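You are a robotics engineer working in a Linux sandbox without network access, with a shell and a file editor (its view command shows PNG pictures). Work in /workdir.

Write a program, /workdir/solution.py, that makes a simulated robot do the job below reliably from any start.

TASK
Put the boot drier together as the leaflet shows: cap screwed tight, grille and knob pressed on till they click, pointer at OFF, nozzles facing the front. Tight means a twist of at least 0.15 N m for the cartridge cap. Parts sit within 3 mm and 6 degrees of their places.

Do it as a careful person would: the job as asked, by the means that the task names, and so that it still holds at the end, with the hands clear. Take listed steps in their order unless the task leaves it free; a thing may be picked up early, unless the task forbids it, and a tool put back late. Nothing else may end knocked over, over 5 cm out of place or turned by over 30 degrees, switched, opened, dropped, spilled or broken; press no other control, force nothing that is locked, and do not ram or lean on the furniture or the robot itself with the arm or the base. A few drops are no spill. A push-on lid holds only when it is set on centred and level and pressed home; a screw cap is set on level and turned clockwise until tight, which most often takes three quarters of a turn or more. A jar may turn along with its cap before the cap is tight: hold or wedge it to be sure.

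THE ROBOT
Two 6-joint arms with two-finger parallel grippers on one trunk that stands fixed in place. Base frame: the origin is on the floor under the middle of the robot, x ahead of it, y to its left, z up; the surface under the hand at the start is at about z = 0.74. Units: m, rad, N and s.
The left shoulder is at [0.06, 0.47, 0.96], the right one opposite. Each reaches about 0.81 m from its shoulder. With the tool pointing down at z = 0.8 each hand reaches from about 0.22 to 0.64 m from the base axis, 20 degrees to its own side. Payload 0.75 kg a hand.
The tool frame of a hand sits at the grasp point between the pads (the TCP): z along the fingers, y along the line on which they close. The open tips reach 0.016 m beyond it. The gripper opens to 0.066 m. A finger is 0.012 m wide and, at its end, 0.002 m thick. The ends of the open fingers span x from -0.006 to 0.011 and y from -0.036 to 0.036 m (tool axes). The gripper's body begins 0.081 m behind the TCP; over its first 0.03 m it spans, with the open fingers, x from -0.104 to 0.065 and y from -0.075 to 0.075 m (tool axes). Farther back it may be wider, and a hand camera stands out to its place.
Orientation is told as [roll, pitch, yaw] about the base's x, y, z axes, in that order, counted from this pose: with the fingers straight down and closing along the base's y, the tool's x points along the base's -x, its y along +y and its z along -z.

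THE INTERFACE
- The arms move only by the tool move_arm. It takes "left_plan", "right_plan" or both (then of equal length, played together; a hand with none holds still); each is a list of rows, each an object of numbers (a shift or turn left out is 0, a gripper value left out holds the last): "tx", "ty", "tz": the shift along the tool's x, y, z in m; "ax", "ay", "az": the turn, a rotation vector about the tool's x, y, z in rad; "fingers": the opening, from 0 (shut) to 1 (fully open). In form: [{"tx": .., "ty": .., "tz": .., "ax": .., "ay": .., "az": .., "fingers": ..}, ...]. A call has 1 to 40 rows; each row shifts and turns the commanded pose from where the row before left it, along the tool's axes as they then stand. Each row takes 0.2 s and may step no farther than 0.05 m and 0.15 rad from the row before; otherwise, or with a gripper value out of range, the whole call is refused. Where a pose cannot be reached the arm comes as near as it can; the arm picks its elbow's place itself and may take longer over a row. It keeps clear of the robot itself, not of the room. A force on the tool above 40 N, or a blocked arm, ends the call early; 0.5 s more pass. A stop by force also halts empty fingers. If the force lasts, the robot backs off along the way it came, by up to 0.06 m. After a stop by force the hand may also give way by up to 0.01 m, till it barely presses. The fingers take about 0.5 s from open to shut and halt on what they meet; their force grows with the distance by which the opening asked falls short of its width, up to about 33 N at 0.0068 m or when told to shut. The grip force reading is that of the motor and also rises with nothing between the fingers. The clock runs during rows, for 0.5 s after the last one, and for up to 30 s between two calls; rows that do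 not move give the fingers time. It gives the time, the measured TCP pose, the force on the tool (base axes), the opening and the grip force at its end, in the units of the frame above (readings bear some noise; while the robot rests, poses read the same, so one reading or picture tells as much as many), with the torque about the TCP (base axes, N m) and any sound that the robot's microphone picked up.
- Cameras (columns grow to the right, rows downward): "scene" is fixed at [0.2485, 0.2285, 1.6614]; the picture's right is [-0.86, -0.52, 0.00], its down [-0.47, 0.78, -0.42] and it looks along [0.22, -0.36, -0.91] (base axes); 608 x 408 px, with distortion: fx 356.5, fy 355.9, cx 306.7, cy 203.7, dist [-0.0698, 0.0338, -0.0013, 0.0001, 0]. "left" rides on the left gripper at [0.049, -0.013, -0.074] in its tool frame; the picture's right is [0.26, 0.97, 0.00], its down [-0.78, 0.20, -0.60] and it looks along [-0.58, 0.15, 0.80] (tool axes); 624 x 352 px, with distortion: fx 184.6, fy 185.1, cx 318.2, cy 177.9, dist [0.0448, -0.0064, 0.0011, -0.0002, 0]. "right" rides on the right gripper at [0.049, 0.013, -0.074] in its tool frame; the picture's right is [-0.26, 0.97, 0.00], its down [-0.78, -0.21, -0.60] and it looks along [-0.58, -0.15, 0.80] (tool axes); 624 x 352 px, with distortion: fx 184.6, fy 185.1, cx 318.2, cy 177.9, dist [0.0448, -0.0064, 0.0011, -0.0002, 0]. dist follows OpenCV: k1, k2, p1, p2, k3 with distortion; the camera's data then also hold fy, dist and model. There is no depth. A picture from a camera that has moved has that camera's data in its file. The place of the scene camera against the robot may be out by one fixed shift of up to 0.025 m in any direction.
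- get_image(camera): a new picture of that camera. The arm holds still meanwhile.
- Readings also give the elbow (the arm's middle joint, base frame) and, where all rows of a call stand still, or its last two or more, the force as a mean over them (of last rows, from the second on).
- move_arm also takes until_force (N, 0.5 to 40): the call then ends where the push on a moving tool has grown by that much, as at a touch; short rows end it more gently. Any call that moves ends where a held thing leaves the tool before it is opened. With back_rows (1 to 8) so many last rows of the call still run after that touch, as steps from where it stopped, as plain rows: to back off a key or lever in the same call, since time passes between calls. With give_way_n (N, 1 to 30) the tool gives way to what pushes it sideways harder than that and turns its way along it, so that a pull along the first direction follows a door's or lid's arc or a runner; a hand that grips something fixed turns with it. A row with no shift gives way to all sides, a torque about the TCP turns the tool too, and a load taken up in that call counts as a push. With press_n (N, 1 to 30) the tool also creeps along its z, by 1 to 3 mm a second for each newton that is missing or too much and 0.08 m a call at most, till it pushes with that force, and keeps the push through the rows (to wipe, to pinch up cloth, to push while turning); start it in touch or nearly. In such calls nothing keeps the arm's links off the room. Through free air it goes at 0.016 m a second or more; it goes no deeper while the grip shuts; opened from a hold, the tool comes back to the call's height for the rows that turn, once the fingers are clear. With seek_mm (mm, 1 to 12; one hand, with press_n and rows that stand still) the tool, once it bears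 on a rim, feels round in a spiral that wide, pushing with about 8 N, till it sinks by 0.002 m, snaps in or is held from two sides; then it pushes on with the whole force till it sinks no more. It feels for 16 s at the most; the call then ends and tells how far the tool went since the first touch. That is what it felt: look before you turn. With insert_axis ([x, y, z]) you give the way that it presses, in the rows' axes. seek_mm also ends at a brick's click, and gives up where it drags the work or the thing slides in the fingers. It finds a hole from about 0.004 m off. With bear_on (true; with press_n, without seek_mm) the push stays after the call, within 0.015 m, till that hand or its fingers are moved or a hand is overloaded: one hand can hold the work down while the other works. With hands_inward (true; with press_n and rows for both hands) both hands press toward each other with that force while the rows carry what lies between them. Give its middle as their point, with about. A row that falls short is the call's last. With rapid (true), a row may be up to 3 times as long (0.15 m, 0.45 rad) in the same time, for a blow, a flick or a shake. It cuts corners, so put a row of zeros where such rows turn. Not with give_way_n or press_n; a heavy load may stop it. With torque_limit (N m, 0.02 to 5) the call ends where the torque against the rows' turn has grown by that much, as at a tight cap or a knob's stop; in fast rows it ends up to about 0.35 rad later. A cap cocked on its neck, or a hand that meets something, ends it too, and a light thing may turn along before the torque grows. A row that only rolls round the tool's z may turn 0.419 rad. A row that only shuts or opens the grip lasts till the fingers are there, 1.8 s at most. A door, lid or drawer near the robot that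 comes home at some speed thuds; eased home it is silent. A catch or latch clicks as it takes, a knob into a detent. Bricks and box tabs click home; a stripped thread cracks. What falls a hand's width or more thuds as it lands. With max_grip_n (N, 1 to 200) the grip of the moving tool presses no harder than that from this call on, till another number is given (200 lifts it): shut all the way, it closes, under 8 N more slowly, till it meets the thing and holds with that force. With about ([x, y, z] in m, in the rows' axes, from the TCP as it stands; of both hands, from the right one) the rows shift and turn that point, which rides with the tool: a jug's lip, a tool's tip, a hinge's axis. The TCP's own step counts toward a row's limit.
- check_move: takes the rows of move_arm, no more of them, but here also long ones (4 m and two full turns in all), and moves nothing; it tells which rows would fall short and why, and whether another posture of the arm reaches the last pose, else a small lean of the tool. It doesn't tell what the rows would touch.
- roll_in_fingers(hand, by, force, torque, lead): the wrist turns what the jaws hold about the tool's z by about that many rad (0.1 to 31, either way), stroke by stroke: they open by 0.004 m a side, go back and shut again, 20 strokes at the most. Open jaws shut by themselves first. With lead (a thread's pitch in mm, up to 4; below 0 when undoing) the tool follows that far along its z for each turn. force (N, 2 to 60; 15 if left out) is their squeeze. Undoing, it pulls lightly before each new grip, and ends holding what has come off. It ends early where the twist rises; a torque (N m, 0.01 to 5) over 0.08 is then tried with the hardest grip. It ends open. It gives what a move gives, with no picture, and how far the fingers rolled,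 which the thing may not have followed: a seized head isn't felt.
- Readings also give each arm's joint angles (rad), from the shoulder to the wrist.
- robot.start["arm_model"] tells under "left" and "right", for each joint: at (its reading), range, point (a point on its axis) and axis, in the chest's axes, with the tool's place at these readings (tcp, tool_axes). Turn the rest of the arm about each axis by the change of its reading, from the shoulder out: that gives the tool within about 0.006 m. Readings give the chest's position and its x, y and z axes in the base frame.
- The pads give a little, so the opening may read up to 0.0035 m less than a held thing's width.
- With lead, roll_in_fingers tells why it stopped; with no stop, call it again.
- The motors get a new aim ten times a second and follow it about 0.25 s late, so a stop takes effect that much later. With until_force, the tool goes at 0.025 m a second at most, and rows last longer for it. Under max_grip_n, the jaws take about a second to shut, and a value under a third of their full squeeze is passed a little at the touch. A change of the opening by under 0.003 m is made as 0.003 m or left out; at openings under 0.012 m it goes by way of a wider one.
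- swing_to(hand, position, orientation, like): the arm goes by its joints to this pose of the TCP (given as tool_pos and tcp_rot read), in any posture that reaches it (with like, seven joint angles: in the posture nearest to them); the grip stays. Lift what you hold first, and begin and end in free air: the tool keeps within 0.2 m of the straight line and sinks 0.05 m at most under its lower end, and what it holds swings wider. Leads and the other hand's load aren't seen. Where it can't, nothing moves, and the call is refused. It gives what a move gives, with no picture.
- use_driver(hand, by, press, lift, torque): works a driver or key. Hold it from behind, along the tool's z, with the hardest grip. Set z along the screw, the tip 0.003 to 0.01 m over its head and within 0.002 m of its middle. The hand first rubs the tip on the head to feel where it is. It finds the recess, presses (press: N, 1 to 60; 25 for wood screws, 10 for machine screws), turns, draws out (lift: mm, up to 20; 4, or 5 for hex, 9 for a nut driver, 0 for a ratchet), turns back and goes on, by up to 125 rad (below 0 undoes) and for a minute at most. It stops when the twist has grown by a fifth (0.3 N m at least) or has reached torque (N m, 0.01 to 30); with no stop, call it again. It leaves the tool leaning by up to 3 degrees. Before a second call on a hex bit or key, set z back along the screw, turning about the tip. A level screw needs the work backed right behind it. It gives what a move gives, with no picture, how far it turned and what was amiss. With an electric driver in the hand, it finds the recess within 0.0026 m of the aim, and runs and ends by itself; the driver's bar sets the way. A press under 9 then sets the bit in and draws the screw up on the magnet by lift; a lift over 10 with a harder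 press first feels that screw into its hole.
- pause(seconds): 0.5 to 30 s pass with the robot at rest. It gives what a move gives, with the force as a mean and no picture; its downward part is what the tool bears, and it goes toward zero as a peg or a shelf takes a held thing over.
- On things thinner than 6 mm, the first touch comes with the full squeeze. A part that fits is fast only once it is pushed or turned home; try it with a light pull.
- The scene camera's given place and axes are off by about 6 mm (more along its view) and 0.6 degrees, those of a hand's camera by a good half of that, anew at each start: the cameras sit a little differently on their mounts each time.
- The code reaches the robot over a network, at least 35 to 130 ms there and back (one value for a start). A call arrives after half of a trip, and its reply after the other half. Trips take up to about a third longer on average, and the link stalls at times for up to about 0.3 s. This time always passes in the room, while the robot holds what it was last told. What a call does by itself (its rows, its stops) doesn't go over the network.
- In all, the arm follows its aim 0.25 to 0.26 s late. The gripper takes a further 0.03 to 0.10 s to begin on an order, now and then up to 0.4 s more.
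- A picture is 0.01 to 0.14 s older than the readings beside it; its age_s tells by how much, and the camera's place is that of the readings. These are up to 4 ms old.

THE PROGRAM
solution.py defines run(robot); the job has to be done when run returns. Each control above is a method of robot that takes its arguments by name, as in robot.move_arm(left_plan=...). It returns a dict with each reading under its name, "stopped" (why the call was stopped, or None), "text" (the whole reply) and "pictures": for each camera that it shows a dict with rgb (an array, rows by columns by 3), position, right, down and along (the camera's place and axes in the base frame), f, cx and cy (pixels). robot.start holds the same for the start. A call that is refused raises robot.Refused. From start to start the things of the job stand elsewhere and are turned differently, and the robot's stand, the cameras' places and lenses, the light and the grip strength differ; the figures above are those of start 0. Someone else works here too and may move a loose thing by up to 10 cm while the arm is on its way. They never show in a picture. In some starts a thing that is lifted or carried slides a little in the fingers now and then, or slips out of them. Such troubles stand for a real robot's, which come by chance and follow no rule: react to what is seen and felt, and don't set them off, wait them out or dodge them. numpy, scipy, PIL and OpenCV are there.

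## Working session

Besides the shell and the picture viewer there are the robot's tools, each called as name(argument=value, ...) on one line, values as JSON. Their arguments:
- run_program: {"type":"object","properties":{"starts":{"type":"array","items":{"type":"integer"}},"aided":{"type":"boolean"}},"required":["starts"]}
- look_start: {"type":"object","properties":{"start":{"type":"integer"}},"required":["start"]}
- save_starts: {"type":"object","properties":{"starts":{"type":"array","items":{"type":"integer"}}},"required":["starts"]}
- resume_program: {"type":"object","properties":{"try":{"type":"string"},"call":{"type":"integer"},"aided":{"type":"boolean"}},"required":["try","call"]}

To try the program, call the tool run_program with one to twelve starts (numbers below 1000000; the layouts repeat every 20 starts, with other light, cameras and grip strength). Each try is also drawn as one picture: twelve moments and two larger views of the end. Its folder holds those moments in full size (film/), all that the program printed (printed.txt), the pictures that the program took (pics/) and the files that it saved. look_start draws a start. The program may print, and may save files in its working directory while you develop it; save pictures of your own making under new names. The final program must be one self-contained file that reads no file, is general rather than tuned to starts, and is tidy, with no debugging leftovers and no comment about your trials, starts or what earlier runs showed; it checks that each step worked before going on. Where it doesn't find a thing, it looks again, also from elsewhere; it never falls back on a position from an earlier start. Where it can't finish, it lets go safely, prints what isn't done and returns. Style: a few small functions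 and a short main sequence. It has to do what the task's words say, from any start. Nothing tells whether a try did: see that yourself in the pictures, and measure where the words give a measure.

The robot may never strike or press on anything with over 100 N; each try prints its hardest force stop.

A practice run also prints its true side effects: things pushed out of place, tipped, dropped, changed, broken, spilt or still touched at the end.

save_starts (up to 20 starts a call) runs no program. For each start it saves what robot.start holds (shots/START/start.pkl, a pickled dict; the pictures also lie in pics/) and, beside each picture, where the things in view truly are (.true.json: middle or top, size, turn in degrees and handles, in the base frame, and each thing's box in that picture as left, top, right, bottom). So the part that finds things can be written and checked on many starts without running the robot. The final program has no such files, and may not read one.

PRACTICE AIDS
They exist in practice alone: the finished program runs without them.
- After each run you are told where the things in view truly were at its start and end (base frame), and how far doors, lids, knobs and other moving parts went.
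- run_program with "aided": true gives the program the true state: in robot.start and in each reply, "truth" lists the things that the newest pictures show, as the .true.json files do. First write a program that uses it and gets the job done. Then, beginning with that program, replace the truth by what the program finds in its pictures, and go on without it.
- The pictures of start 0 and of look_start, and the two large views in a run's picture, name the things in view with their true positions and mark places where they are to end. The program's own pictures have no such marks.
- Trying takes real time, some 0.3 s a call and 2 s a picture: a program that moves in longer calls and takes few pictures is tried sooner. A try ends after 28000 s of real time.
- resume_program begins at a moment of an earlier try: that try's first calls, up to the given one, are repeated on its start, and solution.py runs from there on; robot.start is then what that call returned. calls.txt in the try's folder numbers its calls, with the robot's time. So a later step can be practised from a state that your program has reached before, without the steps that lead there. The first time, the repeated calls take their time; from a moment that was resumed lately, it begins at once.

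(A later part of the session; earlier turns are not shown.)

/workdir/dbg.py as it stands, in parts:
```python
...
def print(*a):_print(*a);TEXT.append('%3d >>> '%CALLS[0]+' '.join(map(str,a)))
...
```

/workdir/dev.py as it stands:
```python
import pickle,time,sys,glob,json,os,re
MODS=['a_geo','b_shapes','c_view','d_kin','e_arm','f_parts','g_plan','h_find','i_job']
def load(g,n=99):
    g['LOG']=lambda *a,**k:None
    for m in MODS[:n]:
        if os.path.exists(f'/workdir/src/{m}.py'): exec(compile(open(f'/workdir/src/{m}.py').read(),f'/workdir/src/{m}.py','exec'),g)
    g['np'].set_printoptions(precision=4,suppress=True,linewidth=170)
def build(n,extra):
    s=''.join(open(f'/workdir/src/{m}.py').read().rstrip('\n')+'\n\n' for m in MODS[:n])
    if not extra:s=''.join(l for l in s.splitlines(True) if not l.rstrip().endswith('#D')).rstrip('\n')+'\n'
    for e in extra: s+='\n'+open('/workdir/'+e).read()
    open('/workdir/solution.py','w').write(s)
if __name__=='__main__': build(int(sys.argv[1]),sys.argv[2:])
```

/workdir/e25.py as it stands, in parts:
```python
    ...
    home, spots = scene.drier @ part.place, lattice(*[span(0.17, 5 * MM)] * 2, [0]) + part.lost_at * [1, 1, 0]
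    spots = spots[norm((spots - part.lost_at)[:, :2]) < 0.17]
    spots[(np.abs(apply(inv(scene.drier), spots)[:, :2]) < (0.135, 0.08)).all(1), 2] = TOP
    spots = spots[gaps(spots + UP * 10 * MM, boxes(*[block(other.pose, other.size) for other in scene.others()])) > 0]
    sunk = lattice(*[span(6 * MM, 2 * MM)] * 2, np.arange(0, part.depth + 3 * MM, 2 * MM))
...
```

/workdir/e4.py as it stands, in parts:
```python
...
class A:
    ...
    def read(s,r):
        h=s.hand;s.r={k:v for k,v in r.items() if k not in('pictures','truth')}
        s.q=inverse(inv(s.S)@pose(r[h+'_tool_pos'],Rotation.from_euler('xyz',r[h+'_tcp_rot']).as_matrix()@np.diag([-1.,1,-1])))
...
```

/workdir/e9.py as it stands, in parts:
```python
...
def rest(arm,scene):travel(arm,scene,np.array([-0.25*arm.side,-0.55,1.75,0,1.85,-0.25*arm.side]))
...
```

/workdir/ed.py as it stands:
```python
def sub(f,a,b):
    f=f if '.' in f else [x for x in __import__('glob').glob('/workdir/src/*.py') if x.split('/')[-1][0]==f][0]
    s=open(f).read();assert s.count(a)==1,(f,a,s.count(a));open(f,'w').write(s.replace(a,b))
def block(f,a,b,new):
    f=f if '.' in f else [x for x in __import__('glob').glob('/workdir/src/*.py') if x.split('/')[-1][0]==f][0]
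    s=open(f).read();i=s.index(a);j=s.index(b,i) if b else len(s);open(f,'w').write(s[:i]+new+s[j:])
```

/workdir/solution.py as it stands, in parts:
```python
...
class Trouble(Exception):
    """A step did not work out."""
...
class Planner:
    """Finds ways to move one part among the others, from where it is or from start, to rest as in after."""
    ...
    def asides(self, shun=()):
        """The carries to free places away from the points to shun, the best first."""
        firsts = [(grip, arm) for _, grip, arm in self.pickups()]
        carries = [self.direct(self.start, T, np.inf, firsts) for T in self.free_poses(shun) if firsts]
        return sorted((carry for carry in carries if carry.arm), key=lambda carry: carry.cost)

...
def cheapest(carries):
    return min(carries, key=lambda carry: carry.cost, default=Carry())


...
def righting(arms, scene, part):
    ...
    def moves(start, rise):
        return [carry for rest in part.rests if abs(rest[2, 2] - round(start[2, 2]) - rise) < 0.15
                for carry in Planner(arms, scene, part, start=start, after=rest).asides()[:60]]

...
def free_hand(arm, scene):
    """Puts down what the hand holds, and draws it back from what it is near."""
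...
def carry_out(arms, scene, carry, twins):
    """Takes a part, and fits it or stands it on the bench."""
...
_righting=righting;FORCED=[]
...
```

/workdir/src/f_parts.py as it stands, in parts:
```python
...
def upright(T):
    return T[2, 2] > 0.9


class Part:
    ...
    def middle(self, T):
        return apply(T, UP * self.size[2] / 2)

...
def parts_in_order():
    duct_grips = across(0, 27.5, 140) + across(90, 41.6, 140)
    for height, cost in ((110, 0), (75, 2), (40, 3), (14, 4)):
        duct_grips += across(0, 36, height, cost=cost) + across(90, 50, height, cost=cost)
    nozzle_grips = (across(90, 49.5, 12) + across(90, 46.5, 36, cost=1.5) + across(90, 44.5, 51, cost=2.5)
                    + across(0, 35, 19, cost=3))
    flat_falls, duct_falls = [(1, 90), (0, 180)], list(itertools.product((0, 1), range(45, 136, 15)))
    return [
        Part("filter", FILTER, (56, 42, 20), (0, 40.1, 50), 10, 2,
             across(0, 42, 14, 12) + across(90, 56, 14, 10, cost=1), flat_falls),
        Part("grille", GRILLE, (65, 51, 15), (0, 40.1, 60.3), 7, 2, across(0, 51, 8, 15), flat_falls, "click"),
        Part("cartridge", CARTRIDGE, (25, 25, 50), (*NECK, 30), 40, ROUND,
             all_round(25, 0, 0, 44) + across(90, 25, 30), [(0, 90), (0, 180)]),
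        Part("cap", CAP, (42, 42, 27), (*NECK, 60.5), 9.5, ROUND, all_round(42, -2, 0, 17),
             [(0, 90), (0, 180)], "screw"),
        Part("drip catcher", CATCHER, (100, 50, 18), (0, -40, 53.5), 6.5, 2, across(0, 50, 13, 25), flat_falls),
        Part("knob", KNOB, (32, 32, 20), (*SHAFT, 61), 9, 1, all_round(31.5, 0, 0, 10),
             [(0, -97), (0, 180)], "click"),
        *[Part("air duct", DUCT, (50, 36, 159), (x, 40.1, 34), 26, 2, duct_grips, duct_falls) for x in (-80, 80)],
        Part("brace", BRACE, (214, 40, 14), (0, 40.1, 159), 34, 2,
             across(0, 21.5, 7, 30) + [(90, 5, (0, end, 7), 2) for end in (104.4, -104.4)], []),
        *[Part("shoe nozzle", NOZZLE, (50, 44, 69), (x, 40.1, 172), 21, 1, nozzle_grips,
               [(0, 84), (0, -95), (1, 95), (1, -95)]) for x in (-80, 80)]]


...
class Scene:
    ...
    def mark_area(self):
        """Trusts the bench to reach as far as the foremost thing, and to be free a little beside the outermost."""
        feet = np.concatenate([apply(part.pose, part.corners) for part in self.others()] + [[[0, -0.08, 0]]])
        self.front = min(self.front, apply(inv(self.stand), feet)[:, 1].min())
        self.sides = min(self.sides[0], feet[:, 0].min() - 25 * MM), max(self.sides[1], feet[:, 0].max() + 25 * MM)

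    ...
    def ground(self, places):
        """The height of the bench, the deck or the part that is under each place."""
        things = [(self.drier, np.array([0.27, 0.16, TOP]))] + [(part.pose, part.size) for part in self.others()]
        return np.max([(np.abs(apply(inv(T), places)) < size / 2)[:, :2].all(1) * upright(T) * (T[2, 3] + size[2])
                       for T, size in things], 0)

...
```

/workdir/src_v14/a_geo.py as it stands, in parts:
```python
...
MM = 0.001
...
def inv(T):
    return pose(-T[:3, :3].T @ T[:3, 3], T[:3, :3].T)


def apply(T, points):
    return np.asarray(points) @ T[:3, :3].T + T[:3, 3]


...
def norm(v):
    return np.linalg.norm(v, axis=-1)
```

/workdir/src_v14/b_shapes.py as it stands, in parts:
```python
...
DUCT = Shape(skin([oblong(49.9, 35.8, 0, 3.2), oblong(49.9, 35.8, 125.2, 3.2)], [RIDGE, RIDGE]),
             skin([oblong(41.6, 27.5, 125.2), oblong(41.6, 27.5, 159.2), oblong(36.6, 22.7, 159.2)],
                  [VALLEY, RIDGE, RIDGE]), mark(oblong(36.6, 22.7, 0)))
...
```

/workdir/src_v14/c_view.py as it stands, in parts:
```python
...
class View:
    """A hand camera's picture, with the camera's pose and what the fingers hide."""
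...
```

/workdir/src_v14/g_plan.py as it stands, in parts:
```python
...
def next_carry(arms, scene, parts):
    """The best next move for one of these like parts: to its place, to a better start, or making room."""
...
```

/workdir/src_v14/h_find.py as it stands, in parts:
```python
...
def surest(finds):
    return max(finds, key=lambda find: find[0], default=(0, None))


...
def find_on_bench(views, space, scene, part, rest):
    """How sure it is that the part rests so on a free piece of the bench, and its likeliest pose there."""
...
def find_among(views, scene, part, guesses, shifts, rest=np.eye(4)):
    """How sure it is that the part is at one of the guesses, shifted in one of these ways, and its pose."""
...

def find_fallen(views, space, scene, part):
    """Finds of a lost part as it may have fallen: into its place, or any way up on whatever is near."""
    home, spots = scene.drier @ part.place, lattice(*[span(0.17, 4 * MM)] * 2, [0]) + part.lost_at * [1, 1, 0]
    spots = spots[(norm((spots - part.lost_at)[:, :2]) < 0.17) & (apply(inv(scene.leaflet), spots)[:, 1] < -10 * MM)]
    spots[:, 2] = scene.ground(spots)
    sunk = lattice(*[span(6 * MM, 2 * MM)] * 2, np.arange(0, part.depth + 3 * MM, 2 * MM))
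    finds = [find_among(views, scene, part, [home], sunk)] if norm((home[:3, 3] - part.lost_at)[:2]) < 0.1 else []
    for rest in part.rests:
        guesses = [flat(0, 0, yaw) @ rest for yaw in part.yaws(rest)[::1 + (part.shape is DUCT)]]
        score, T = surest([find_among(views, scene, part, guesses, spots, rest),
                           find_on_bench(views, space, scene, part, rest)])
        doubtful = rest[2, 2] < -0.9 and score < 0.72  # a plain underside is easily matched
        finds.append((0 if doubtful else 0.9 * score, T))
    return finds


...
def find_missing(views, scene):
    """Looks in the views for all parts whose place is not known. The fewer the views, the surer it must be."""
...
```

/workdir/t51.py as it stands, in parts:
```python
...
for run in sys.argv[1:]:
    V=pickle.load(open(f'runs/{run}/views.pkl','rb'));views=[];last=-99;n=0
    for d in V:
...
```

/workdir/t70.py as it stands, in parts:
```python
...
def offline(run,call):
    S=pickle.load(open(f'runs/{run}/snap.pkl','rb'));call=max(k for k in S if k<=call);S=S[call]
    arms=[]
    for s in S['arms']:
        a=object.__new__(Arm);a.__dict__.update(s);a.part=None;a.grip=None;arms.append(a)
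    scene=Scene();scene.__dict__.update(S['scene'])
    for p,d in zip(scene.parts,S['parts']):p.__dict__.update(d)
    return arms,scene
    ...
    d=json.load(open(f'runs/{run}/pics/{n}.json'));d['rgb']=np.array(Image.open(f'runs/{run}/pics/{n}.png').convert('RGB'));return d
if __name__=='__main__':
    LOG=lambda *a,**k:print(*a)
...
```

```bash
cd /workdir && sed -n 1,99p src/h_find.py
```

```text
# ---------------------------------------------------------------- finding the drier

LOOSE = [20 * MM] * 3 + [0.1] * 3


def facing(x, y, yaw, lean, height=0.24):
    """A tool pose at that height from which the point x, y of the bench is in good view.

    At yaw 0 the camera looks to the back; angles are in degrees.
    """
    R = rot(2, (90 + yaw) * DEG) @ rot(1, -lean * DEG) @ DOWN
    return pose(np.array([x, y, 0]) + R[:, 2] * height / R[2, 2], R)


def search_drier(view, around, reach, turn):
    """The drier's best fit within so much of a pose; None if it is not in view."""
    guesses = [around @ flat(0, 0, yaw) for yaw in span(turn, 4 * DEG)]
    shifts = lattice(span(reach, 5 * MM), span(reach, 5 * MM), span(15 * MM, 15 * MM))
    likely = likely_poses([view], BASE, guesses, shifts, keep=6, blur=2.5, cull=reach < 0.06)
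    fit = best_fit(view, BASE, likely, LOOSE, reaches=(8, 6, 4, 3, 2, 2))
    return fit if fit.score > 0.5 and fit.count > 120 else None


def first_sight(arm):
    """Looks for the drier ahead of the robot, and moves the arm's frame onto it."""
    for x, y, turn in ((0.42, 0, 12), (0.34, 0, 12), (0.5, 0, 24), (0.42, 0.12, 44), (0.42, -0.12, 44)):
        ahead = flat(x, y, -90 * DEG)
        arm.follow([arm.joints(ahead @ facing(-0.13 * arm.side, -0.01, -10 * arm.side, 5, 0.33))])
        picture = arm.picture()
        fit = search_drier(arm.view(picture), ahead, 0.13, turn * DEG)
        if fit:
            camera = inv(fit.pose) @ arm.view(picture).camera
            arm.mount = inv(flat(*fit.pose[:2, 3], yaw_of(fit.pose))) @ arm.mount
            return picture, (arm.q, camera, fit.weight)
    raise Trouble("the drier's base is not to be seen")


def tour(arm):
    """Calibrates the arm on the drier while it takes pictures of its side of the bench."""
    picture, sighting = first_sight(arm)
    shots, sightings = [(picture, arm.q)], [sighting]
    arm.calibrate(sightings)
    for x, y, yaw, lean in ((0.1, -0.1, 0, -5), (0.2, -0.05, 40, 0), (0.2, 0.03, 90, 5), (0.03, 0.13, 55, 18),
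                            (0.18, 0.14, 0, 8), (0.15, 0.02, -60, -10)):
        T = facing(-x * arm.side, y, -yaw * arm.side, lean)
        q = lifted(arm.joints(T), 0)
        arm.follow([q])
        shots.append((arm.picture(), arm.q))
        view = arm.view(*shots[-1])
        fit = search_drier(view, np.eye(4), 0.04, 4 * DEG)
        if fit:
            sightings.append((arm.q, inv(fit.pose) @ view.camera, fit.weight))
            arm.calibrate(sightings)
    sightings = []
    for picture, q in shots:
        view = arm.view(picture, q)
        fit = Fit(view, BASE, np.eye(4), LOOSE, reaches=(5, 3, 2, 2))
        if fit.score > 0.6 and fit.count > 120:
            sightings.append((q, inv(fit.pose) @ view.camera, fit.weight))
    arm.calibrate(sightings)
    bench = lattice(span(0.3, 0.01), span(0.15, 0.01), [0])
    views = [arm.view(*shot) for shot in shots]
    arm.wood = np.median(np.concatenate([view.lookup(view.hue(), bench[view.sees(bench, DECK)]) for view in views]), 0)
    return [arm.view(*shot) for shot in shots]


# ---------------------------------------------------------------- finding the parts

CELL = 4 * MM
LAYER = 10 * MM
AREA = span(0.4, CELL), np.arange(-0.24, 0.3, CELL)


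def surest(finds):
    return max(finds, key=lambda find: find[0], default=(0, None))


def best_views(views, shape, T, screens, count):
    """The views that show most of the shape at T."""
    points = apply(T, shape.a[::max(1, len(shape.a) // 40)])
    worth = [view.sees(points, screens).mean() / norm(points.mean(0) - view.camera[:3, 3]) for view in views]
    return [views[k] for k in np.argsort(worth)[::-1][:count] if worth[k] > 0]


def agreement(views, shape, T, slack, screens, pivot=np.eye(4), reaches=(3, 2, 2)):
    """How well the shape at T fits the views, from 0 to 1, and its pose by all of them."""
    fits = [Fit(view, shape, T, slack, screens, reaches, pivot) for view in views]
    worth = np.array([fit.score * fit.count for fit in fits])
    step = worth @ [untwist(inv(T) @ fit.pose) for fit in fits] / (worth.sum() + 1e-9) if fits else np.zeros(6)
    return worth.sum() / (sum(fit.count for fit in fits) + 8), T @ twist(step)


def find_leaflet(views, scene):
    """The leaflet's pose; without a good fit, it is taken to stand right behind the drier."""
    screens, middle = scene.screens(), flat(0, 0.19)
    views = best_views(views, LEAFLET, middle, screens, 6)
    likely = likely_poses(views, LEAFLET, [middle @ flat(0, 0, yaw) for yaw in span(9 * DEG, 3 * DEG)],
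                          lattice(span(0.2, 8 * MM), span(0.08, 6 * MM), [0]), screens, blur=3, cull=False)
```

```bash
cd /workdir && cat > t74.py <<'EOF'
import pickle,sys,numpy as np,cv2
V=pickle.load(open(f'runs/{sys.argv[1]}/views.pkl','rb'));ks=list(map(int,sys.argv[2:]))
ims=[np.array(V[k]['pic']['rgb']) for k in ks]
for im,k in zip(ims,ks):cv2.putText(im,f"{k} call {V[k]['call']}",(4,16),0,0.5,(255,255,0))
if len(ims)%2:ims.append(ims[0]*0)
cv2.imwrite(f'v/{sys.argv[1]}.png',np.vstack([np.hstack(ims[i:i+2]) for i in range(0,len(ims),2)])[...,::-1]);print(len(V))
EOF
python3 t74.py 045_start312 0 1 2 3; python3 t74.py 045_start306 0 1 2 3
```

```text
48
42
```

View /workdir/v/045_start312.png

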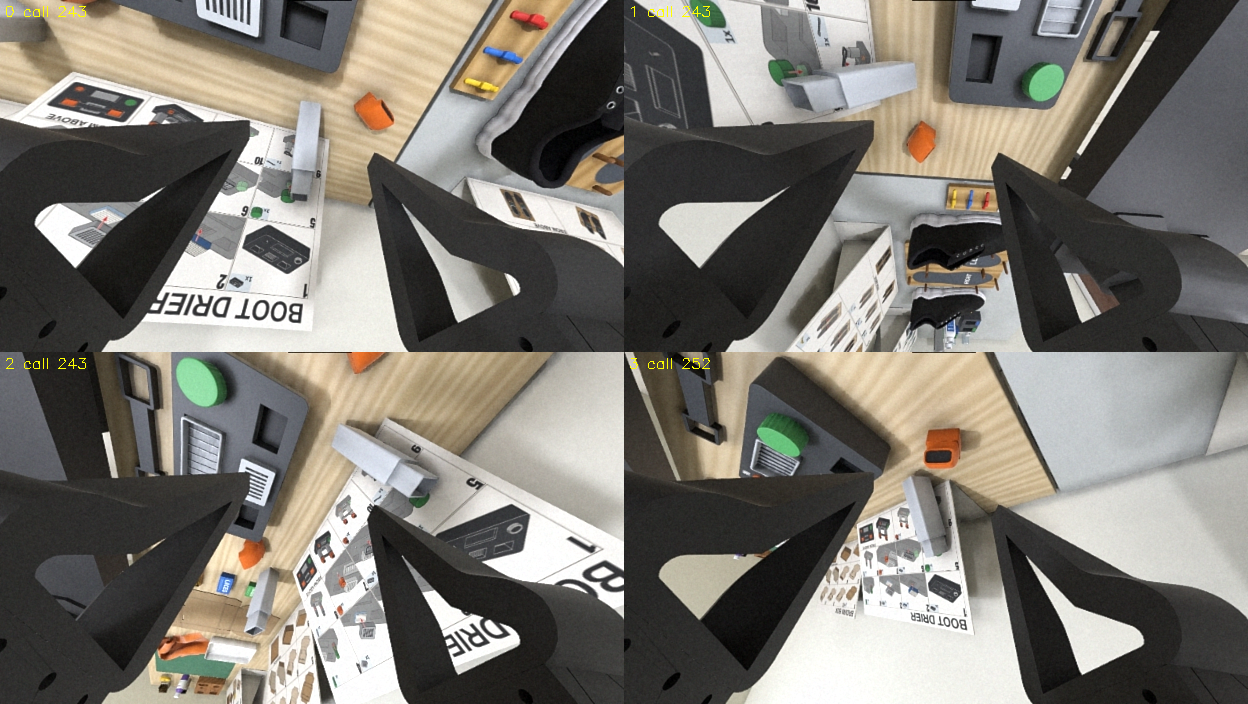

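View /workdir/v/045_start306.png

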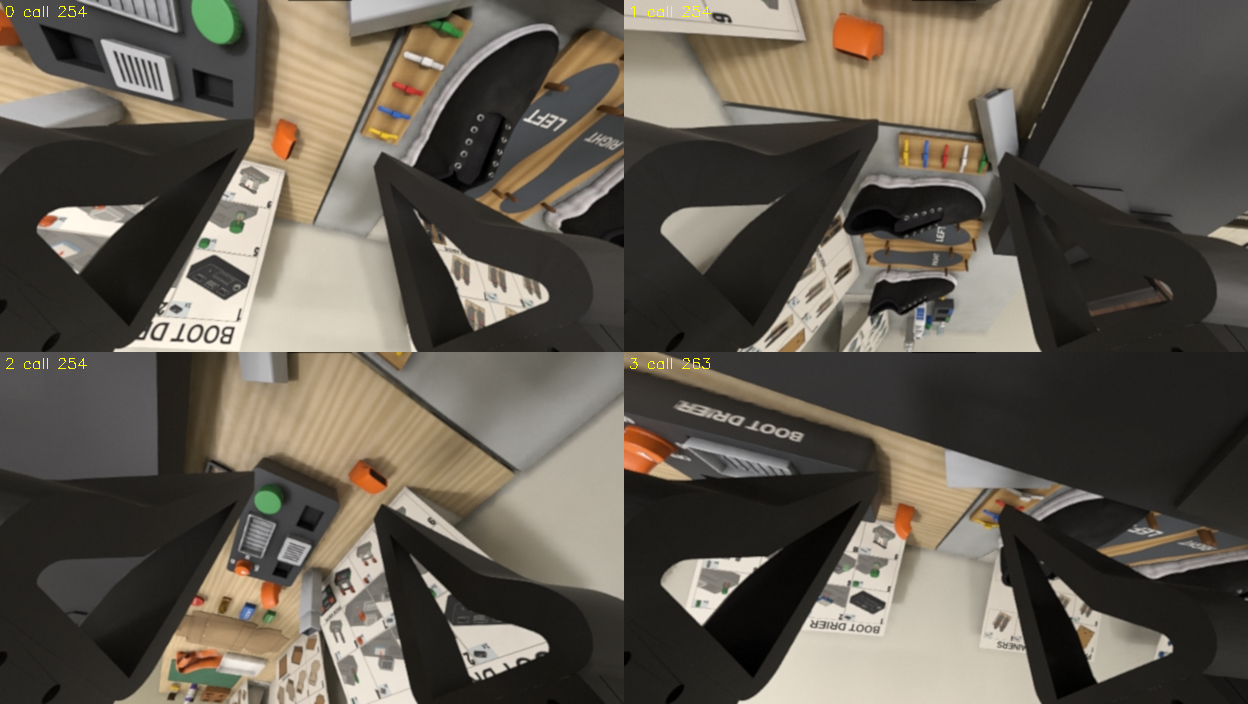

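```bash
cd /workdir && python3 - <<'EOF'
from ed import *
sub('f','range(45, 136, 15)','range(30, 136, 15)')
sub('h','''    spots = spots[(norm((spots - part.lost_at)[:, :2]) < 0.17) & (apply(inv(scene.leaflet), spots)[:, 1] < -10 * MM)]
    spots[:, 2] = scene.ground(spots)
''','''    spots = spots[norm((spots - part.lost_at)[:, :2]) < 0.17]
    spots[:, 2] = scene.ground(spots)
''')
sub('h','''        score, T = surest([find_among(views, scene, part, guesses, spots, rest),
                           find_on_bench(views, space, scene, part, rest)])
        doubtful = rest[2, 2] < -0.9 and score < 0.72  # a plain underside is easily matched
        finds.append((0 if doubtful else 0.9 * score, T))
    return finds
''','''        before_leaflet = apply(inv(scene.leaflet), spots)[:, 1] < part.middle(rest)[2] / 2 - 20 * MM
        finds.append(surest((0.9 * score, T) for score, T in (
            find_among(views, scene, part, guesses, spots[before_leaflet], rest),
            find_on_bench(views, space, scene, part, rest)) if score > 0.72 or score and plausible(part, T)))
    return finds
''')
sub('h','''def find_fallen(''','''def plausible(part, T):
    """Whether a fair match will do: not so for a plain underside, nor for a duct far from where it fell."""
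    return T[2, 2] > -0.9 and (part.shape is not DUCT or norm((part.middle(T) - part.lost_at)[:2]) < 0.25)


def find_fallen(''')
EOF
cat > t75.py <<'EOF'
# replays searches: RUN:nviews ...
from t70 import *
import t70,sys
from multiprocessing import Pool
def replay(job):
    run,a,b=job.split(':');V=pickle.load(open(f'runs/{run}/views.pkl','rb'))[int(a):int(b)]
    arms,scene=offline(run,V[-1]['call']);views=[View(v['pic'],v['cam'],v['fingers'],v['wood']) for v in V]
    out=[];t70.LOG=lambda *x,**k:out.append(' '.join(map(str,x)));lost=[p for p in scene.parts if p.pose is None];at=[(p.lost_at*1000).round() for p in lost]
    t=time.process_time();find_missing(views,scene);s=f'{job} lost at {at} cpu {time.process_time()-t:.0f}\n'+'\n'.join(o for o in out if 'way up' not in o)
    for p in lost:
        if p.pose is not None:
            steps=[]
            for k in range(4):
                c=next_carry(arms,scene,[p])
                if not c.arm:scene.mark_area();c=next_carry(arms,scene,[p])
                if not c.arm:break
                steps.append((c.part.name,c.grip.desc,round(float(c.cost),1)));c.part.pose=c.goal
                if upright(p.pose):break
            s+=f'\n   ACCEPTED {steps}'
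    return s
if __name__=='__main__':
    with Pool(2) as P:
        for s in P.imap(replay,sys.argv[1:]):print(s,flush=True)
EOF
OMP_NUM_THREADS=1 OPENBLAS_NUM_THREADS=1 timeout 570 python3 t75.py 045_start312:0:3 045_start312:0:6 045_start306:0:3 045_start306:0:6; grep -l "find air duct.*\[.*\[.* .* .*\]" runs/*/log.txt | while read f; do d=$(dirname $f); [ -f $d/views.pkl ] && echo $d; done
```

```text
045_start312:0:3 lost at [array([-110.,   94.,   81.])] cpu 111
  find air duct 0.70 [-118.  194.   80.   -6.   53.   85.] [31 36 30 48 39 43 30 47 33 38 37 69 47 46 33 30 37 42 45]
   ACCEPTED [('air duct', 'angle 180 w 36 h 110 aside 0 ahead 0 lean -50 open 52', 1.5)]
045_start312:0:6 lost at [] cpu 1

045_start306:0:3 lost at [array([-220.,  -10.,   58.])] cpu 122
  find air duct 0.44 [-352.  -68.   43.   11.   97.   20.] [28 25 31 30 35 44 40 40 37 35 31 30 28 40 39 37 32 28]
045_start306:0:6 lost at [array([-220.,  -10.,   58.])] cpu 184
  find air duct 0.42 [-335.   19.   39.   -3.  -98.   22.] [29 26 38 30 31 42 34 33 31 40 30 31 32 32 36 33 33 32]
runs/029_start151
runs/030_start156
runs/030_start157
runs/031_start166
runs/032_start183
runs/032_start184
runs/033_start192
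runs/033_start193
runs/036_start231
runs/045_start301
runs/045_start306
runs/045_start312
runs/045_start315
```

```bash
cd /workdir && cat > t76.py <<'EOF'
import pickle,re,sys
jobs=[]
for run in '030_start156 030_start157 031_start166 032_start183 032_start184 033_start192 033_start193 036_start231 045_start301 045_start315'.split():
    V=pickle.load(open(f'runs/{run}/views.pkl','rb'));L=open(f'runs/{run}/log.txt').read().split('\n')
    lost=[int(l[:3]) for l in L if 'air duct is not in the fingers' in l][0]
    f=[l for l in L if 'find air duct' in l and int(l[:3])>lost][0];c=int(f[:3])
    ks=[k for k,v in enumerate(V) if v['call']==c]
    print(run,re.sub(' +',' ',f)[:75],file=sys.stderr)
    if ks:jobs.append(f'{run}:{ks[0]}:{ks[-1]+1}')
print(*jobs)
EOF
J=$(python3 t76.py); OMP_NUM_THREADS=1 OPENBLAS_NUM_THREADS=1 timeout 1500 python3 t75.py $J > r75.txt 2>&1; cut -c1-200 r75.txt
```

```text
030_start156:3:4 lost at [] cpu 0

030_start157:3:4 lost at [] cpu 0

031_start166:1:2 lost at [array([-76.,  42.,  94.])] cpu 48
  find air duct 0.64 [-133.  124.   57.  -28.   80.  -53.] [26 28 31 46 39 33 41 45 43 64 48 42 46 29 30 37 37 39 41]
032_start183:3:6 lost at [] cpu 0

032_start184:3:6 lost at [] cpu 0

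033_start192:3:6 lost at [] cpu 0

033_start193:9:12 lost at [] cpu 0

036_start231:3:6 lost at [] cpu 0

045_start301:0:3 lost at [] cpu 0

045_start315:0:3 lost at [] cpu 0
030_start156 249 find air duct 0.47 [-151.9 47.8 87.2 75.1 70.3 67.5 -0.1] [28 31 28 43 
030_start157 265 find air duct 0.47 [ 161.2 41.2 80.5 127.8 -0.6 -126.2 -0. ] [34 46 41 
031_start166 265 find air duct 0.47 [ 30.2 50.2 88.3 70.3 -73.7 -65.3 -0.1] [22 22 27 46
032_start183 107 find air duct 0.71 [-302. 115. 23. -99. -16. 0.] [32 29 41 35 41 44 33 
032_start184 280 find air duct 0.68 [-121. 122. 19. 81. 58. 2.] [26 32 30 32 40 57 68 48
033_start192 263 find air duct 0.66 [-105. 184. 79. 9. 60. 80.] [21 23 28 37 48 39 46 35
033_start193 334 find air duct 0.73 [185. 125. 54. -74. -54. 39.] [35 32 39 48 34 35 37 
036_start231 343 find air duct 0.74 [-277. -36. 79. -0. -0. 100.] [73 71 38 36 43 44 35 
045_start301 268 find air duct 0.72 [-272. -14. 80. 0. 0. 100.] [71 64 58 57 42 37 36 38
045_start315 284 find air duct 0.78 [ 79. 40. 113. -0. 0. 100.] [32 78 39 37 36 36 42 38
```

```bash
cd /workdir && sed -i "s/offline(run,V\[-1\]\['call'\])/offline(run,V[0]['call']-1)/" t75.py && J=$(python3 t76.py 2>/dev/null | tr ' ' '\n' | grep -v "^03[01]_" | tr '\n' ' '); OMP_NUM_THREADS=1 OPENBLAS_NUM_THREADS=1 timeout 575 python3 t75.py $J > r75.txt 2>&1; cut -c1-220 r75.txt
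```

```text
032_start183:3:6 lost at [array([-283.,   98.,  167.])] cpu 120
  find air duct 0.76 [-302.  115.   23.  -99.  -16.   -1.] [32 23 31 28 31 47 52 52 41 29 29 31 29 55 76 60 41 32]
   ACCEPTED [('air duct', 'angle 180 w 36 h 110 aside 0 ahead 0 lean -100 open 52', 1.2), ('air duct', 'angle 180 w 36 h 110 aside 0 ahead 0 lean -90 open 52', 1.1), ('air duct', 'angle 180 w 36 h 110 aside 0 ahead 0 lea
032_start184:3:6 lost at [array([-81.,  42., 117.])] cpu 123
  find air duct 0.68 [-121.  123.   18.   81.   58.    2.] [26 33 31 32 33 37 43 67 47 36 35 28 28 34 32 40 40 30 34]
   ACCEPTED [('air duct', 'angle 270 w 50 h 110 aside 0 ahead 0 lean 100 open 66', 3.8), ('air duct', 'angle 270 w 50 h 14 aside 0 ahead 0 lean 60 open 66', 14.4)]
033_start192:3:6 lost at [array([-108.,   92.,   81.])] cpu 122
  find air duct 0.66 [-105.  186.   77.    9.   58.   81.] [21 28 26 40 36 37 35 51 36 36 32 66 65 41 32 43 34 40 44]
   ACCEPTED [('air duct', 'angle 180 w 36 h 110 aside 0 ahead 0 lean -50 open 52', 1.6)]
033_start193:9:12 lost at [array([184., 132.,  68.])] cpu 86
  find air duct 0.73 [185. 125.  54. -74. -54.  39.] [35 29 30 34 49 31 35 38 35 35 28 32 72 73 39 47 48 42]
   ACCEPTED [('air duct', 'angle 180 w 36 h 110 aside 0 ahead 0 lean -50 open 52', 2.1)]
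036_start231:3:6 lost at [array([-277.,  -38.,   21.])] cpu 128
  find air duct 0.74 [-277.  -36.   79.   -0.   -0.  100.] [73 71 30 38 36 43 44 35 41 39 37 36 35 33 35 37 41 34]
   ACCEPTED [('air duct', 'angle 180 w 36 h 110 aside 0 ahead 0 lean 28 open 52', 1.1)]
045_start301:0:3 lost at [array([-219.,   19.,   61.])] cpu 102
  find air duct 0.72 [-272.  -14.   80.    0.    0.  100.] [71 64 39 35 33 42 37 45 35 42 38 33 34 34 43 36 32 35]
   ACCEPTED [('air duct', 'angle 0 w 28 h 140 aside 0 ahead 0 lean 0 open 43', 0.0)]
045_start315:0:3 lost at [array([80., 39., 86.])] cpu 108
  find air duct 0.78 [ 79.  40. 113.  -0.   0. 100.] [32 78 39 33 37 33 36 42 38 31 33 30 37 31 37 42 42 32 35]
   ACCEPTED [('air duct', 'angle 270 w 50 h 110 aside 0 ahead 0 lean 8 open 66', 0.1)]
```

```bash
cd /workdir && python3 - <<'EOF'
from ed import *
sub('g','round(start[2, 2]) - rise) < 0.15','round(start[2, 2]) - rise) < 0.125')
EOF
cat > sab3.py <<'EOF'
_assemble=assemble;_righting=righting;FORCED=[]
def assemble(arms,scene,name):
    if name=='air duct':
        ducts=[p for p in scene.parts if p.name==name]
        rests=[r for r in ducts[0].rests if abs(r[2,2])<0.1];k=int(abs(arms[0].q.sum())*1e6)%2
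        c=cheapest(c for p in ducts for c in Planner(arms,scene,p,after=rests[k]).asides()[:1])
        print('LAYING',k,c.arm and c.grip.desc)
        if c.arm:
            try:carry_out(arms,scene,c,ducts)
            except Trouble as t:
                print('laying:',t)
                for arm in arms:free_hand(arm,scene)
    _assemble(arms,scene,name)
    if name=='air duct':raise Trouble('test over')
def righting(arms,scene,part):
    if part.shape is DUCT and not FORCED:
        FORCED.append(1);allg=part.grips;part.grips=[g for g in allg if g[2][2]==14]
        c=_righting(arms,scene,part);part.grips=allg;print('FORCED',c.arm and (c.part.name,c.grip.desc,upright(c.goal)))
        if c.arm:return c
    return _righting(arms,scene,part)
EOF
python3 dev.py 9 dbg.py sab3.py && python3 -c "import ast;ast.parse(open('solution.py').read())"; grep -n "def rests\|\.rests" src/*.py
```

```text
src/f_parts.py:29:        self.rests = [np.eye(4)] + [lying(shape, rot(axis, angle * DEG)) for axis, angle in falls]
src/g_plan.py:287:        return [carry for rest in part.rests if abs(rest[2, 2] - round(start[2, 2]) - rise) < 0.125
src/h_find.py:195:    for rest in part.rests:
```

run_program(starts=[302,307,310,316])

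```text
start 302: the program ran to its end; ended at 998 s after 394 calls; force stops 3, the hardest at 40 N; side effects: none; picture: runs/046_start302/film.png
truly, at the start (base frame, m): boot drier base middle [0.362, -0.017, 0.775], turned -90.0 degrees; pleated air filter middle [0.501, 0.029, 0.75], turned -121.0 degrees; scent cartridge middle [0.489, 0.247, 0.765], turned 166.0 degrees; drip catcher middle [0.318, -0.225, 0.749], turned -92.0 degrees; air duct middle [0.509, 0.148, 0.819], turned -87.0 degrees; shoe nozzle middle [0.428, 0.176, 0.774], turned -116.0 degrees; air duct middle [0.478, -0.326, 0.819], turned 53.0 degrees; shoe nozzle middle [0.394, -0.248, 0.774], turned -75.0 degrees; duct brace middle [0.235, 0.035, 0.747], turned -93.0 degrees; filter grille middle [0.325, 0.205, 0.747], turned -99.0 degrees; cartridge cap middle [0.4, 0.243, 0.753], turned -90.0 degrees; timer knob middle [0.203, -0.23, 0.75], turned 74.0 degrees; leaflet middle [0.634, -0.035, 0.88], turned -90.0 degrees; blue lace strap middle [0.365, 0.337, 0.757], turned -90.0 degrees; red lace strap middle [0.325, 0.337, 0.757], turned -90.0 degrees; yellow lace strap middle [0.405, 0.337, 0.757], turned -90.0 degrees
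truly, at the end (base frame, m): boot drier base middle [0.363, -0.017, 0.775], turned -90.0 degrees; pleated air filter middle [0.403, -0.017, 0.799], turned -90.0 degrees; drip catcher middle [0.323, -0.017, 0.802], turned 90.0 degrees; air duct middle [0.403, -0.098, 0.854], turned -90.0 degrees; shoe nozzle middle [0.428, 0.176, 0.774], turned -116.0 degrees; air duct middle [0.403, 0.063, 0.854], turned 90.0 degrees; shoe nozzle middle [0.394, -0.248, 0.774], turned -75.0 degrees; duct brace middle [0.235, 0.035, 0.747], turned -93.0 degrees; filter grille middle [0.403, -0.018, 0.808], turned 90.0 degrees; cartridge cap middle [0.323, 0.08, 0.814], turned -83.0 degrees; timer knob middle [0.319, -0.114, 0.811], turned -90.0 degrees; tongue of the washed left trainer middle [0.362, 0.452, 0.828], turned to -0.0 degrees (shut 0.0, open 50.0); red polish tin middle [0.235, -0.415, 0.748], turned -90.0 degrees; green lace strap middle [0.245, 0.337, 0.757], turned -90.0 degrees; white lace strap middle [0.285, 0.337, 0.757], turned -90.0 degrees; suede brush middle [0.318, -0.415, 0.749], turned -90.0 degrees
truly, parts that move: tongue of the washed left trainer turns from 0 (shut) to 50 (open) degrees: -0 at the start, -0 to -0 on the way, -0 at the end; brown box left front ear turns from 90 (shut) to 0 (open) degrees: -0 at the start, -0 to -0 on the way, -0 at the end; brown box left back ear turns from 90 (shut) to 0 (open) degrees: 0 at the start, 0 to 0 on the way, 0 at the end
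LAYING 0 angle 270 w 50 h 110 aside 0 ahead 0 lean 50 open 66
FORCED None
Stopped: test over
calls 391 real 2406 s cpu 1319 MB 373
Not done: brace, shoe nozzle, shoe nozzle

start 307: the program ran to its end; ended at 797 s after 387 calls; force stops 0; side effects: none; picture: runs/046_start307/film.png
truly, at the start (base frame, m): boot drier base middle [0.464, -0.068, 0.775], turned -91.0 degrees; pleated air filter middle [0.32, 0.122, 0.75], turned -87.0 degrees; scent cartridge middle [0.558, 0.134, 0.765], turned 87.0 degrees; drip catcher middle [0.408, -0.304, 0.749], turned -97.0 degrees; air duct middle [0.601, 0.04, 0.819], turned 72.0 degrees; shoe nozzle middle [0.497, 0.113, 0.774], turned -111.0 degrees; air duct middle [0.589, -0.344, 0.819], turned 115.0 degrees; shoe nozzle middle [0.497, -0.312, 0.774], turned -56.0 degrees; duct brace middle [0.313, -0.115, 0.747], turned -82.0 degrees; filter grille middle [0.405, 0.137, 0.747], turned -106.0 degrees; cartridge cap middle [0.487, 0.189, 0.753], turned -77.0 degrees; timer knob middle [0.324, -0.289, 0.75], turned -137.0 degrees; green lace strap middle [0.345, 0.287, 0.757], turned -90.0 degrees; white lace strap middle [0.385, 0.287, 0.757], turned -90.0 degrees; red lace strap middle [0.425, 0.287, 0.757], turned -90.0 degrees; red polish tin middle [0.335, -0.465, 0.748], turned -90.0 degrees
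truly, at the end (base frame, m): boot drier base middle [0.464, -0.068, 0.775], turned -91.0 degrees; pleated air filter middle [0.504, -0.069, 0.799], turned -91.0 degrees; drip catcher middle [0.424, -0.068, 0.802], turned -90.0 degrees; air duct middle [0.505, 0.011, 0.854], turned 90.0 degrees; shoe nozzle middle [0.497, 0.113, 0.774], turned -111.0 degrees; air duct middle [0.504, -0.148, 0.854], turned -90.0 degrees; shoe nozzle middle [0.497, -0.312, 0.774], turned -56.0 degrees; duct brace middle [0.313, -0.115, 0.747], turned -82.0 degrees; filter grille middle [0.504, -0.069, 0.808], turned -91.0 degrees; cartridge cap middle [0.425, 0.029, 0.814], turned -56.0 degrees; timer knob middle [0.419, -0.165, 0.811], turned -91.0 degrees; tongue of the washed left trainer middle [0.462, 0.402, 0.828], turned to -0.0 degrees (shut 0.0, open 50.0); red polish tin middle [0.335, -0.465, 0.748], turned -90.0 degrees; green lace strap middle [0.345, 0.287, 0.757], turned -90.0 degrees; white lace strap middle [0.385, 0.287, 0.757], turned -90.0 degrees; suede brush middle [0.418, -0.465, 0.749], turned -90.0 degrees
truly, parts that move: tongue of the washed left trainer turns from 0 (shut) to 50 (open) degrees: -0 at the start, -0 to -0 on the way, -0 at the end; brown box left front ear turns from 90 (shut) to 0 (open) degrees: -0 at the start, -0 to -0 on the way, -0 at the end; brown box left back ear turns from 90 (shut) to 0 (open) degrees: 0 at the start, 0 to 0 on the way, 0 at the end
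LAYING 1 angle 180 w 28 h 140 aside 0 ahead 0 lean -35 open 43
FORCED ('air duct', 'angle 0 w 36 h 14 aside 0 ahead 0 lean 60 open 52', np.True_)
Stopped: test over
calls 384 real 1042 s cpu 174 MB 307
Not done: brace, shoe nozzle, shoe nozzle

start 310: the program ran to its end; ended at 566 s after 261 calls; force stops 0; side effects: none; picture: runs/046_start310/film.png
truly, at the start (base frame, m): boot drier base middle [0.373, 0.078, 0.775], turned -89.0 degrees; pleated air filter middle [0.226, 0.265, 0.75], turned -71.0 degrees; scent cartridge middle [0.503, 0.054, 0.765], turned 82.0 degrees; drip catcher middle [0.305, -0.164, 0.749], turned 88.0 degrees; air duct middle [0.503, 0.183, 0.819], turned 150.0 degrees; shoe nozzle middle [0.464, 0.263, 0.774], turned 71.0 degrees; air duct middle [0.502, -0.124, 0.819], turned 132.0 degrees; shoe nozzle middle [0.411, -0.105, 0.774], turned -79.0 degrees; duct brace middle [0.217, 0.059, 0.747], turned -86.0 degrees; filter grille middle [0.325, 0.282, 0.747], turned 96.0 degrees; cartridge cap middle [0.397, 0.335, 0.753], turned -95.0 degrees; timer knob middle [0.225, -0.104, 0.75], turned -120.0 degrees; blue lace strap middle [0.365, 0.437, 0.757], turned -90.0 degrees; red lace strap middle [0.325, 0.437, 0.757], turned -90.0 degrees; yellow lace strap middle [0.405, 0.437, 0.757], turned -90.0 degrees; leaflet middle [0.634, 0.077, 0.88], turned -91.0 degrees
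truly, at the end (base frame, m): boot drier base middle [0.372, 0.078, 0.775], turned -88.0 degrees; pleated air filter middle [0.412, 0.079, 0.799], turned 92.0 degrees; drip catcher middle [0.332, 0.077, 0.802], turned -88.0 degrees; air duct middle [0.503, 0.183, 0.819], turned 150.0 degrees; shoe nozzle middle [0.464, 0.263, 0.774], turned 71.0 degrees; air duct middle [0.278, -0.146, 0.82], turned -44.0 degrees; shoe nozzle middle [0.411, -0.105, 0.774], turned -79.0 degrees; duct brace middle [0.217, 0.059, 0.747], turned -86.0 degrees; filter grille middle [0.412, 0.079, 0.808], turned 91.0 degrees; cartridge cap middle [0.329, 0.174, 0.814], turned 104.0 degrees; timer knob middle [0.331, -0.02, 0.811], turned -87.0 degrees; tongue of the washed left trainer middle [0.362, 0.552, 0.828], turned to -0.0 degrees (shut 0.0, open 50.0); green lace strap middle [0.245, 0.437, 0.757], turned -90.0 degrees; white lace strap middle [0.285, 0.437, 0.757], turned -90.0 degrees; red lace strap middle [0.325, 0.437, 0.757], turned -90.0 degrees; brown box left front ear middle [0.26, -0.417, 0.741], turned to -0.0 degrees (shut 90.0, open 0.0)
truly, parts that move: tongue of the washed left trainer turns from 0 (shut) to 50 (open) degrees: -0 at the start, -0 to -0 on the way, -0 at the end; brown box left front ear turns from 90 (shut) to 0 (open) degrees: -0 at the start, -0 to -0 on the way, -0 at the end; brown box wall top turns from 90 (shut) to 0 (open) degrees: -0 at the start, -0 to -0 on the way, -0 at the end; brown box left back ear turns from 90 (shut) to 0 (open) degrees: 0 at the start, 0 to 0 on the way, 0 at the end; brown box left lid wing turns from 90 (shut) to 0 (open) degrees: 0 at the start, 0 to 0 on the way, 0 at the end
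LAYING 1 angle 180 w 28 h 140 aside 0 ahead 0 lean -35 open 43
FORCED ('air duct', 'angle 0 w 36 h 14 aside 0 ahead 0 lean 60 open 52', np.True_)
Looking from elsewhere: the right hand stopped: there is no clear way
Looking from elsewhere: the right hand stopped: there is no clear way
Looking from elsewhere: the right hand stopped: there is no clear way
Looking from elsewhere: the right hand stopped: there is no clear way
Looking from elsewhere: the right hand stopped: there is no clear way
Looking from elsewhere: the right hand stopped: there is no clear way
Looking from elsewhere: the right hand stopped: there is no clear way
Looking from elsewhere: the right hand stopped: there is no clear way
Looking from elsewhere: the right hand stopped: there is no clear way
Looking from elsewhere: the right hand stopped: there is no clear way
Looking from elsewhere: the right hand stopped: there is no clear way
Looking from elsewhere: the right hand stopped: there is no clear way
Looking from elsewhere: the right hand stopped: there is no clear way
Looking from elsewhere: the right hand stopped: there is no clear way
Looking from elsewhere: the right hand stopped: there is no clear way
Looking from elsewhere: the right hand stopped: there is no clear way
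Looking from elsewhere: the right hand stopped: there is no clear way
Looking from elsewhere: the right hand stopped: there is no clear way
Looking from elsewhere: the right hand stopped: there is no clear way
Looking from elsewhere: the right hand stopped: there is no clear way
Stopped: the air duct is not to be found
calls 258 real 742 s cpu 89 MB 312
Not done: air duct, air duct, brace, shoe nozzle, shoe nozzle

start 316: the program ran to its end; ended at 690 s after 339 calls; force stops 0; side effects: none; picture: runs/046_start316/film.png
truly, at the start (base frame, m): boot drier base middle [0.358, -0.029, 0.775], turned -87.0 degrees; pleated air filter middle [0.22, 0.217, 0.75], turned -73.0 degrees; scent cartridge middle [0.294, 0.242, 0.765], turned -37.0 degrees; drip catcher middle [0.409, -0.318, 0.749], turned 16.0 degrees; air duct middle [0.491, 0.15, 0.819], turned 148.0 degrees; shoe nozzle middle [0.415, 0.164, 0.774], turned -113.0 degrees; air duct middle [0.501, -0.068, 0.819], turned 0.0 degrees; shoe nozzle middle [0.313, -0.231, 0.774], turned -74.0 degrees; duct brace middle [0.212, 0.015, 0.747], turned -90.0 degrees; filter grille middle [0.317, 0.16, 0.747], turned -84.0 degrees; cartridge cap middle [0.446, 0.243, 0.753], turned -89.0 degrees; timer knob middle [0.234, -0.259, 0.75], turned -163.0 degrees; white lace strap middle [0.285, 0.337, 0.757], turned -90.0 degrees; green lace strap middle [0.245, 0.337, 0.757], turned -90.0 degrees; red lace strap middle [0.325, 0.337, 0.757], turned -90.0 degrees; blue lace strap middle [0.365, 0.337, 0.757], turned -90.0 degrees
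truly, at the end (base frame, m): boot drier base middle [0.358, -0.029, 0.775], turned -87.0 degrees; pleated air filter middle [0.399, -0.027, 0.799], turned 93.0 degrees; drip catcher middle [0.319, -0.031, 0.802], turned 94.0 degrees; air duct middle [0.395, 0.053, 0.854], turned 93.0 degrees; shoe nozzle middle [0.487, 0.179, 0.774], turned -177.0 degrees; air duct middle [0.403, -0.106, 0.854], turned 93.0 degrees; shoe nozzle middle [0.313, -0.231, 0.774], turned -74.0 degrees; duct brace middle [0.212, 0.015, 0.747], turned -90.0 degrees; filter grille middle [0.398, -0.027, 0.808], turned 93.0 degrees; cartridge cap middle [0.313, 0.065, 0.814], turned 140.0 degrees; timer knob middle [0.32, -0.129, 0.811], turned -87.0 degrees; tongue of the washed left trainer middle [0.362, 0.452, 0.828], turned to -0.0 degrees (shut 0.0, open 50.0); green lace strap middle [0.245, 0.337, 0.757], turned -90.0 degrees; white lace strap middle [0.285, 0.337, 0.757], turned -90.0 degrees; red polish tin middle [0.235, -0.415, 0.748], turned -90.0 degrees; washed left trainer middle [0.36, 0.454, 0.801], turned 90.0 degrees
truly, parts that move: tongue of the washed left trainer turns from 0 (shut) to 50 (open) degrees: -0 at the start, -0 to -0 on the way, -0 at the end; brown box left back ear turns from 90 (shut) to 0 (open) degrees: 0 at the start, 0 to 0 on the way, 0 at the end; brown box left front ear turns from 90 (shut) to 0 (open) degrees: -0 at the start, -0 to -0 on the way, -0 at the end
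LAYING 0 angle 90 w 42 h 140 aside 0 ahead 0 lean 50 open 58
FORCED ('shoe nozzle', 'angle 90 w 50 h 12 aside 0 ahead 0 lean 15 open 66', np.True_)
Stopped: test over
calls 336 real 895 s cpu 110 MB 308
Not done: brace, shoe nozzle, shoe nozzle
```

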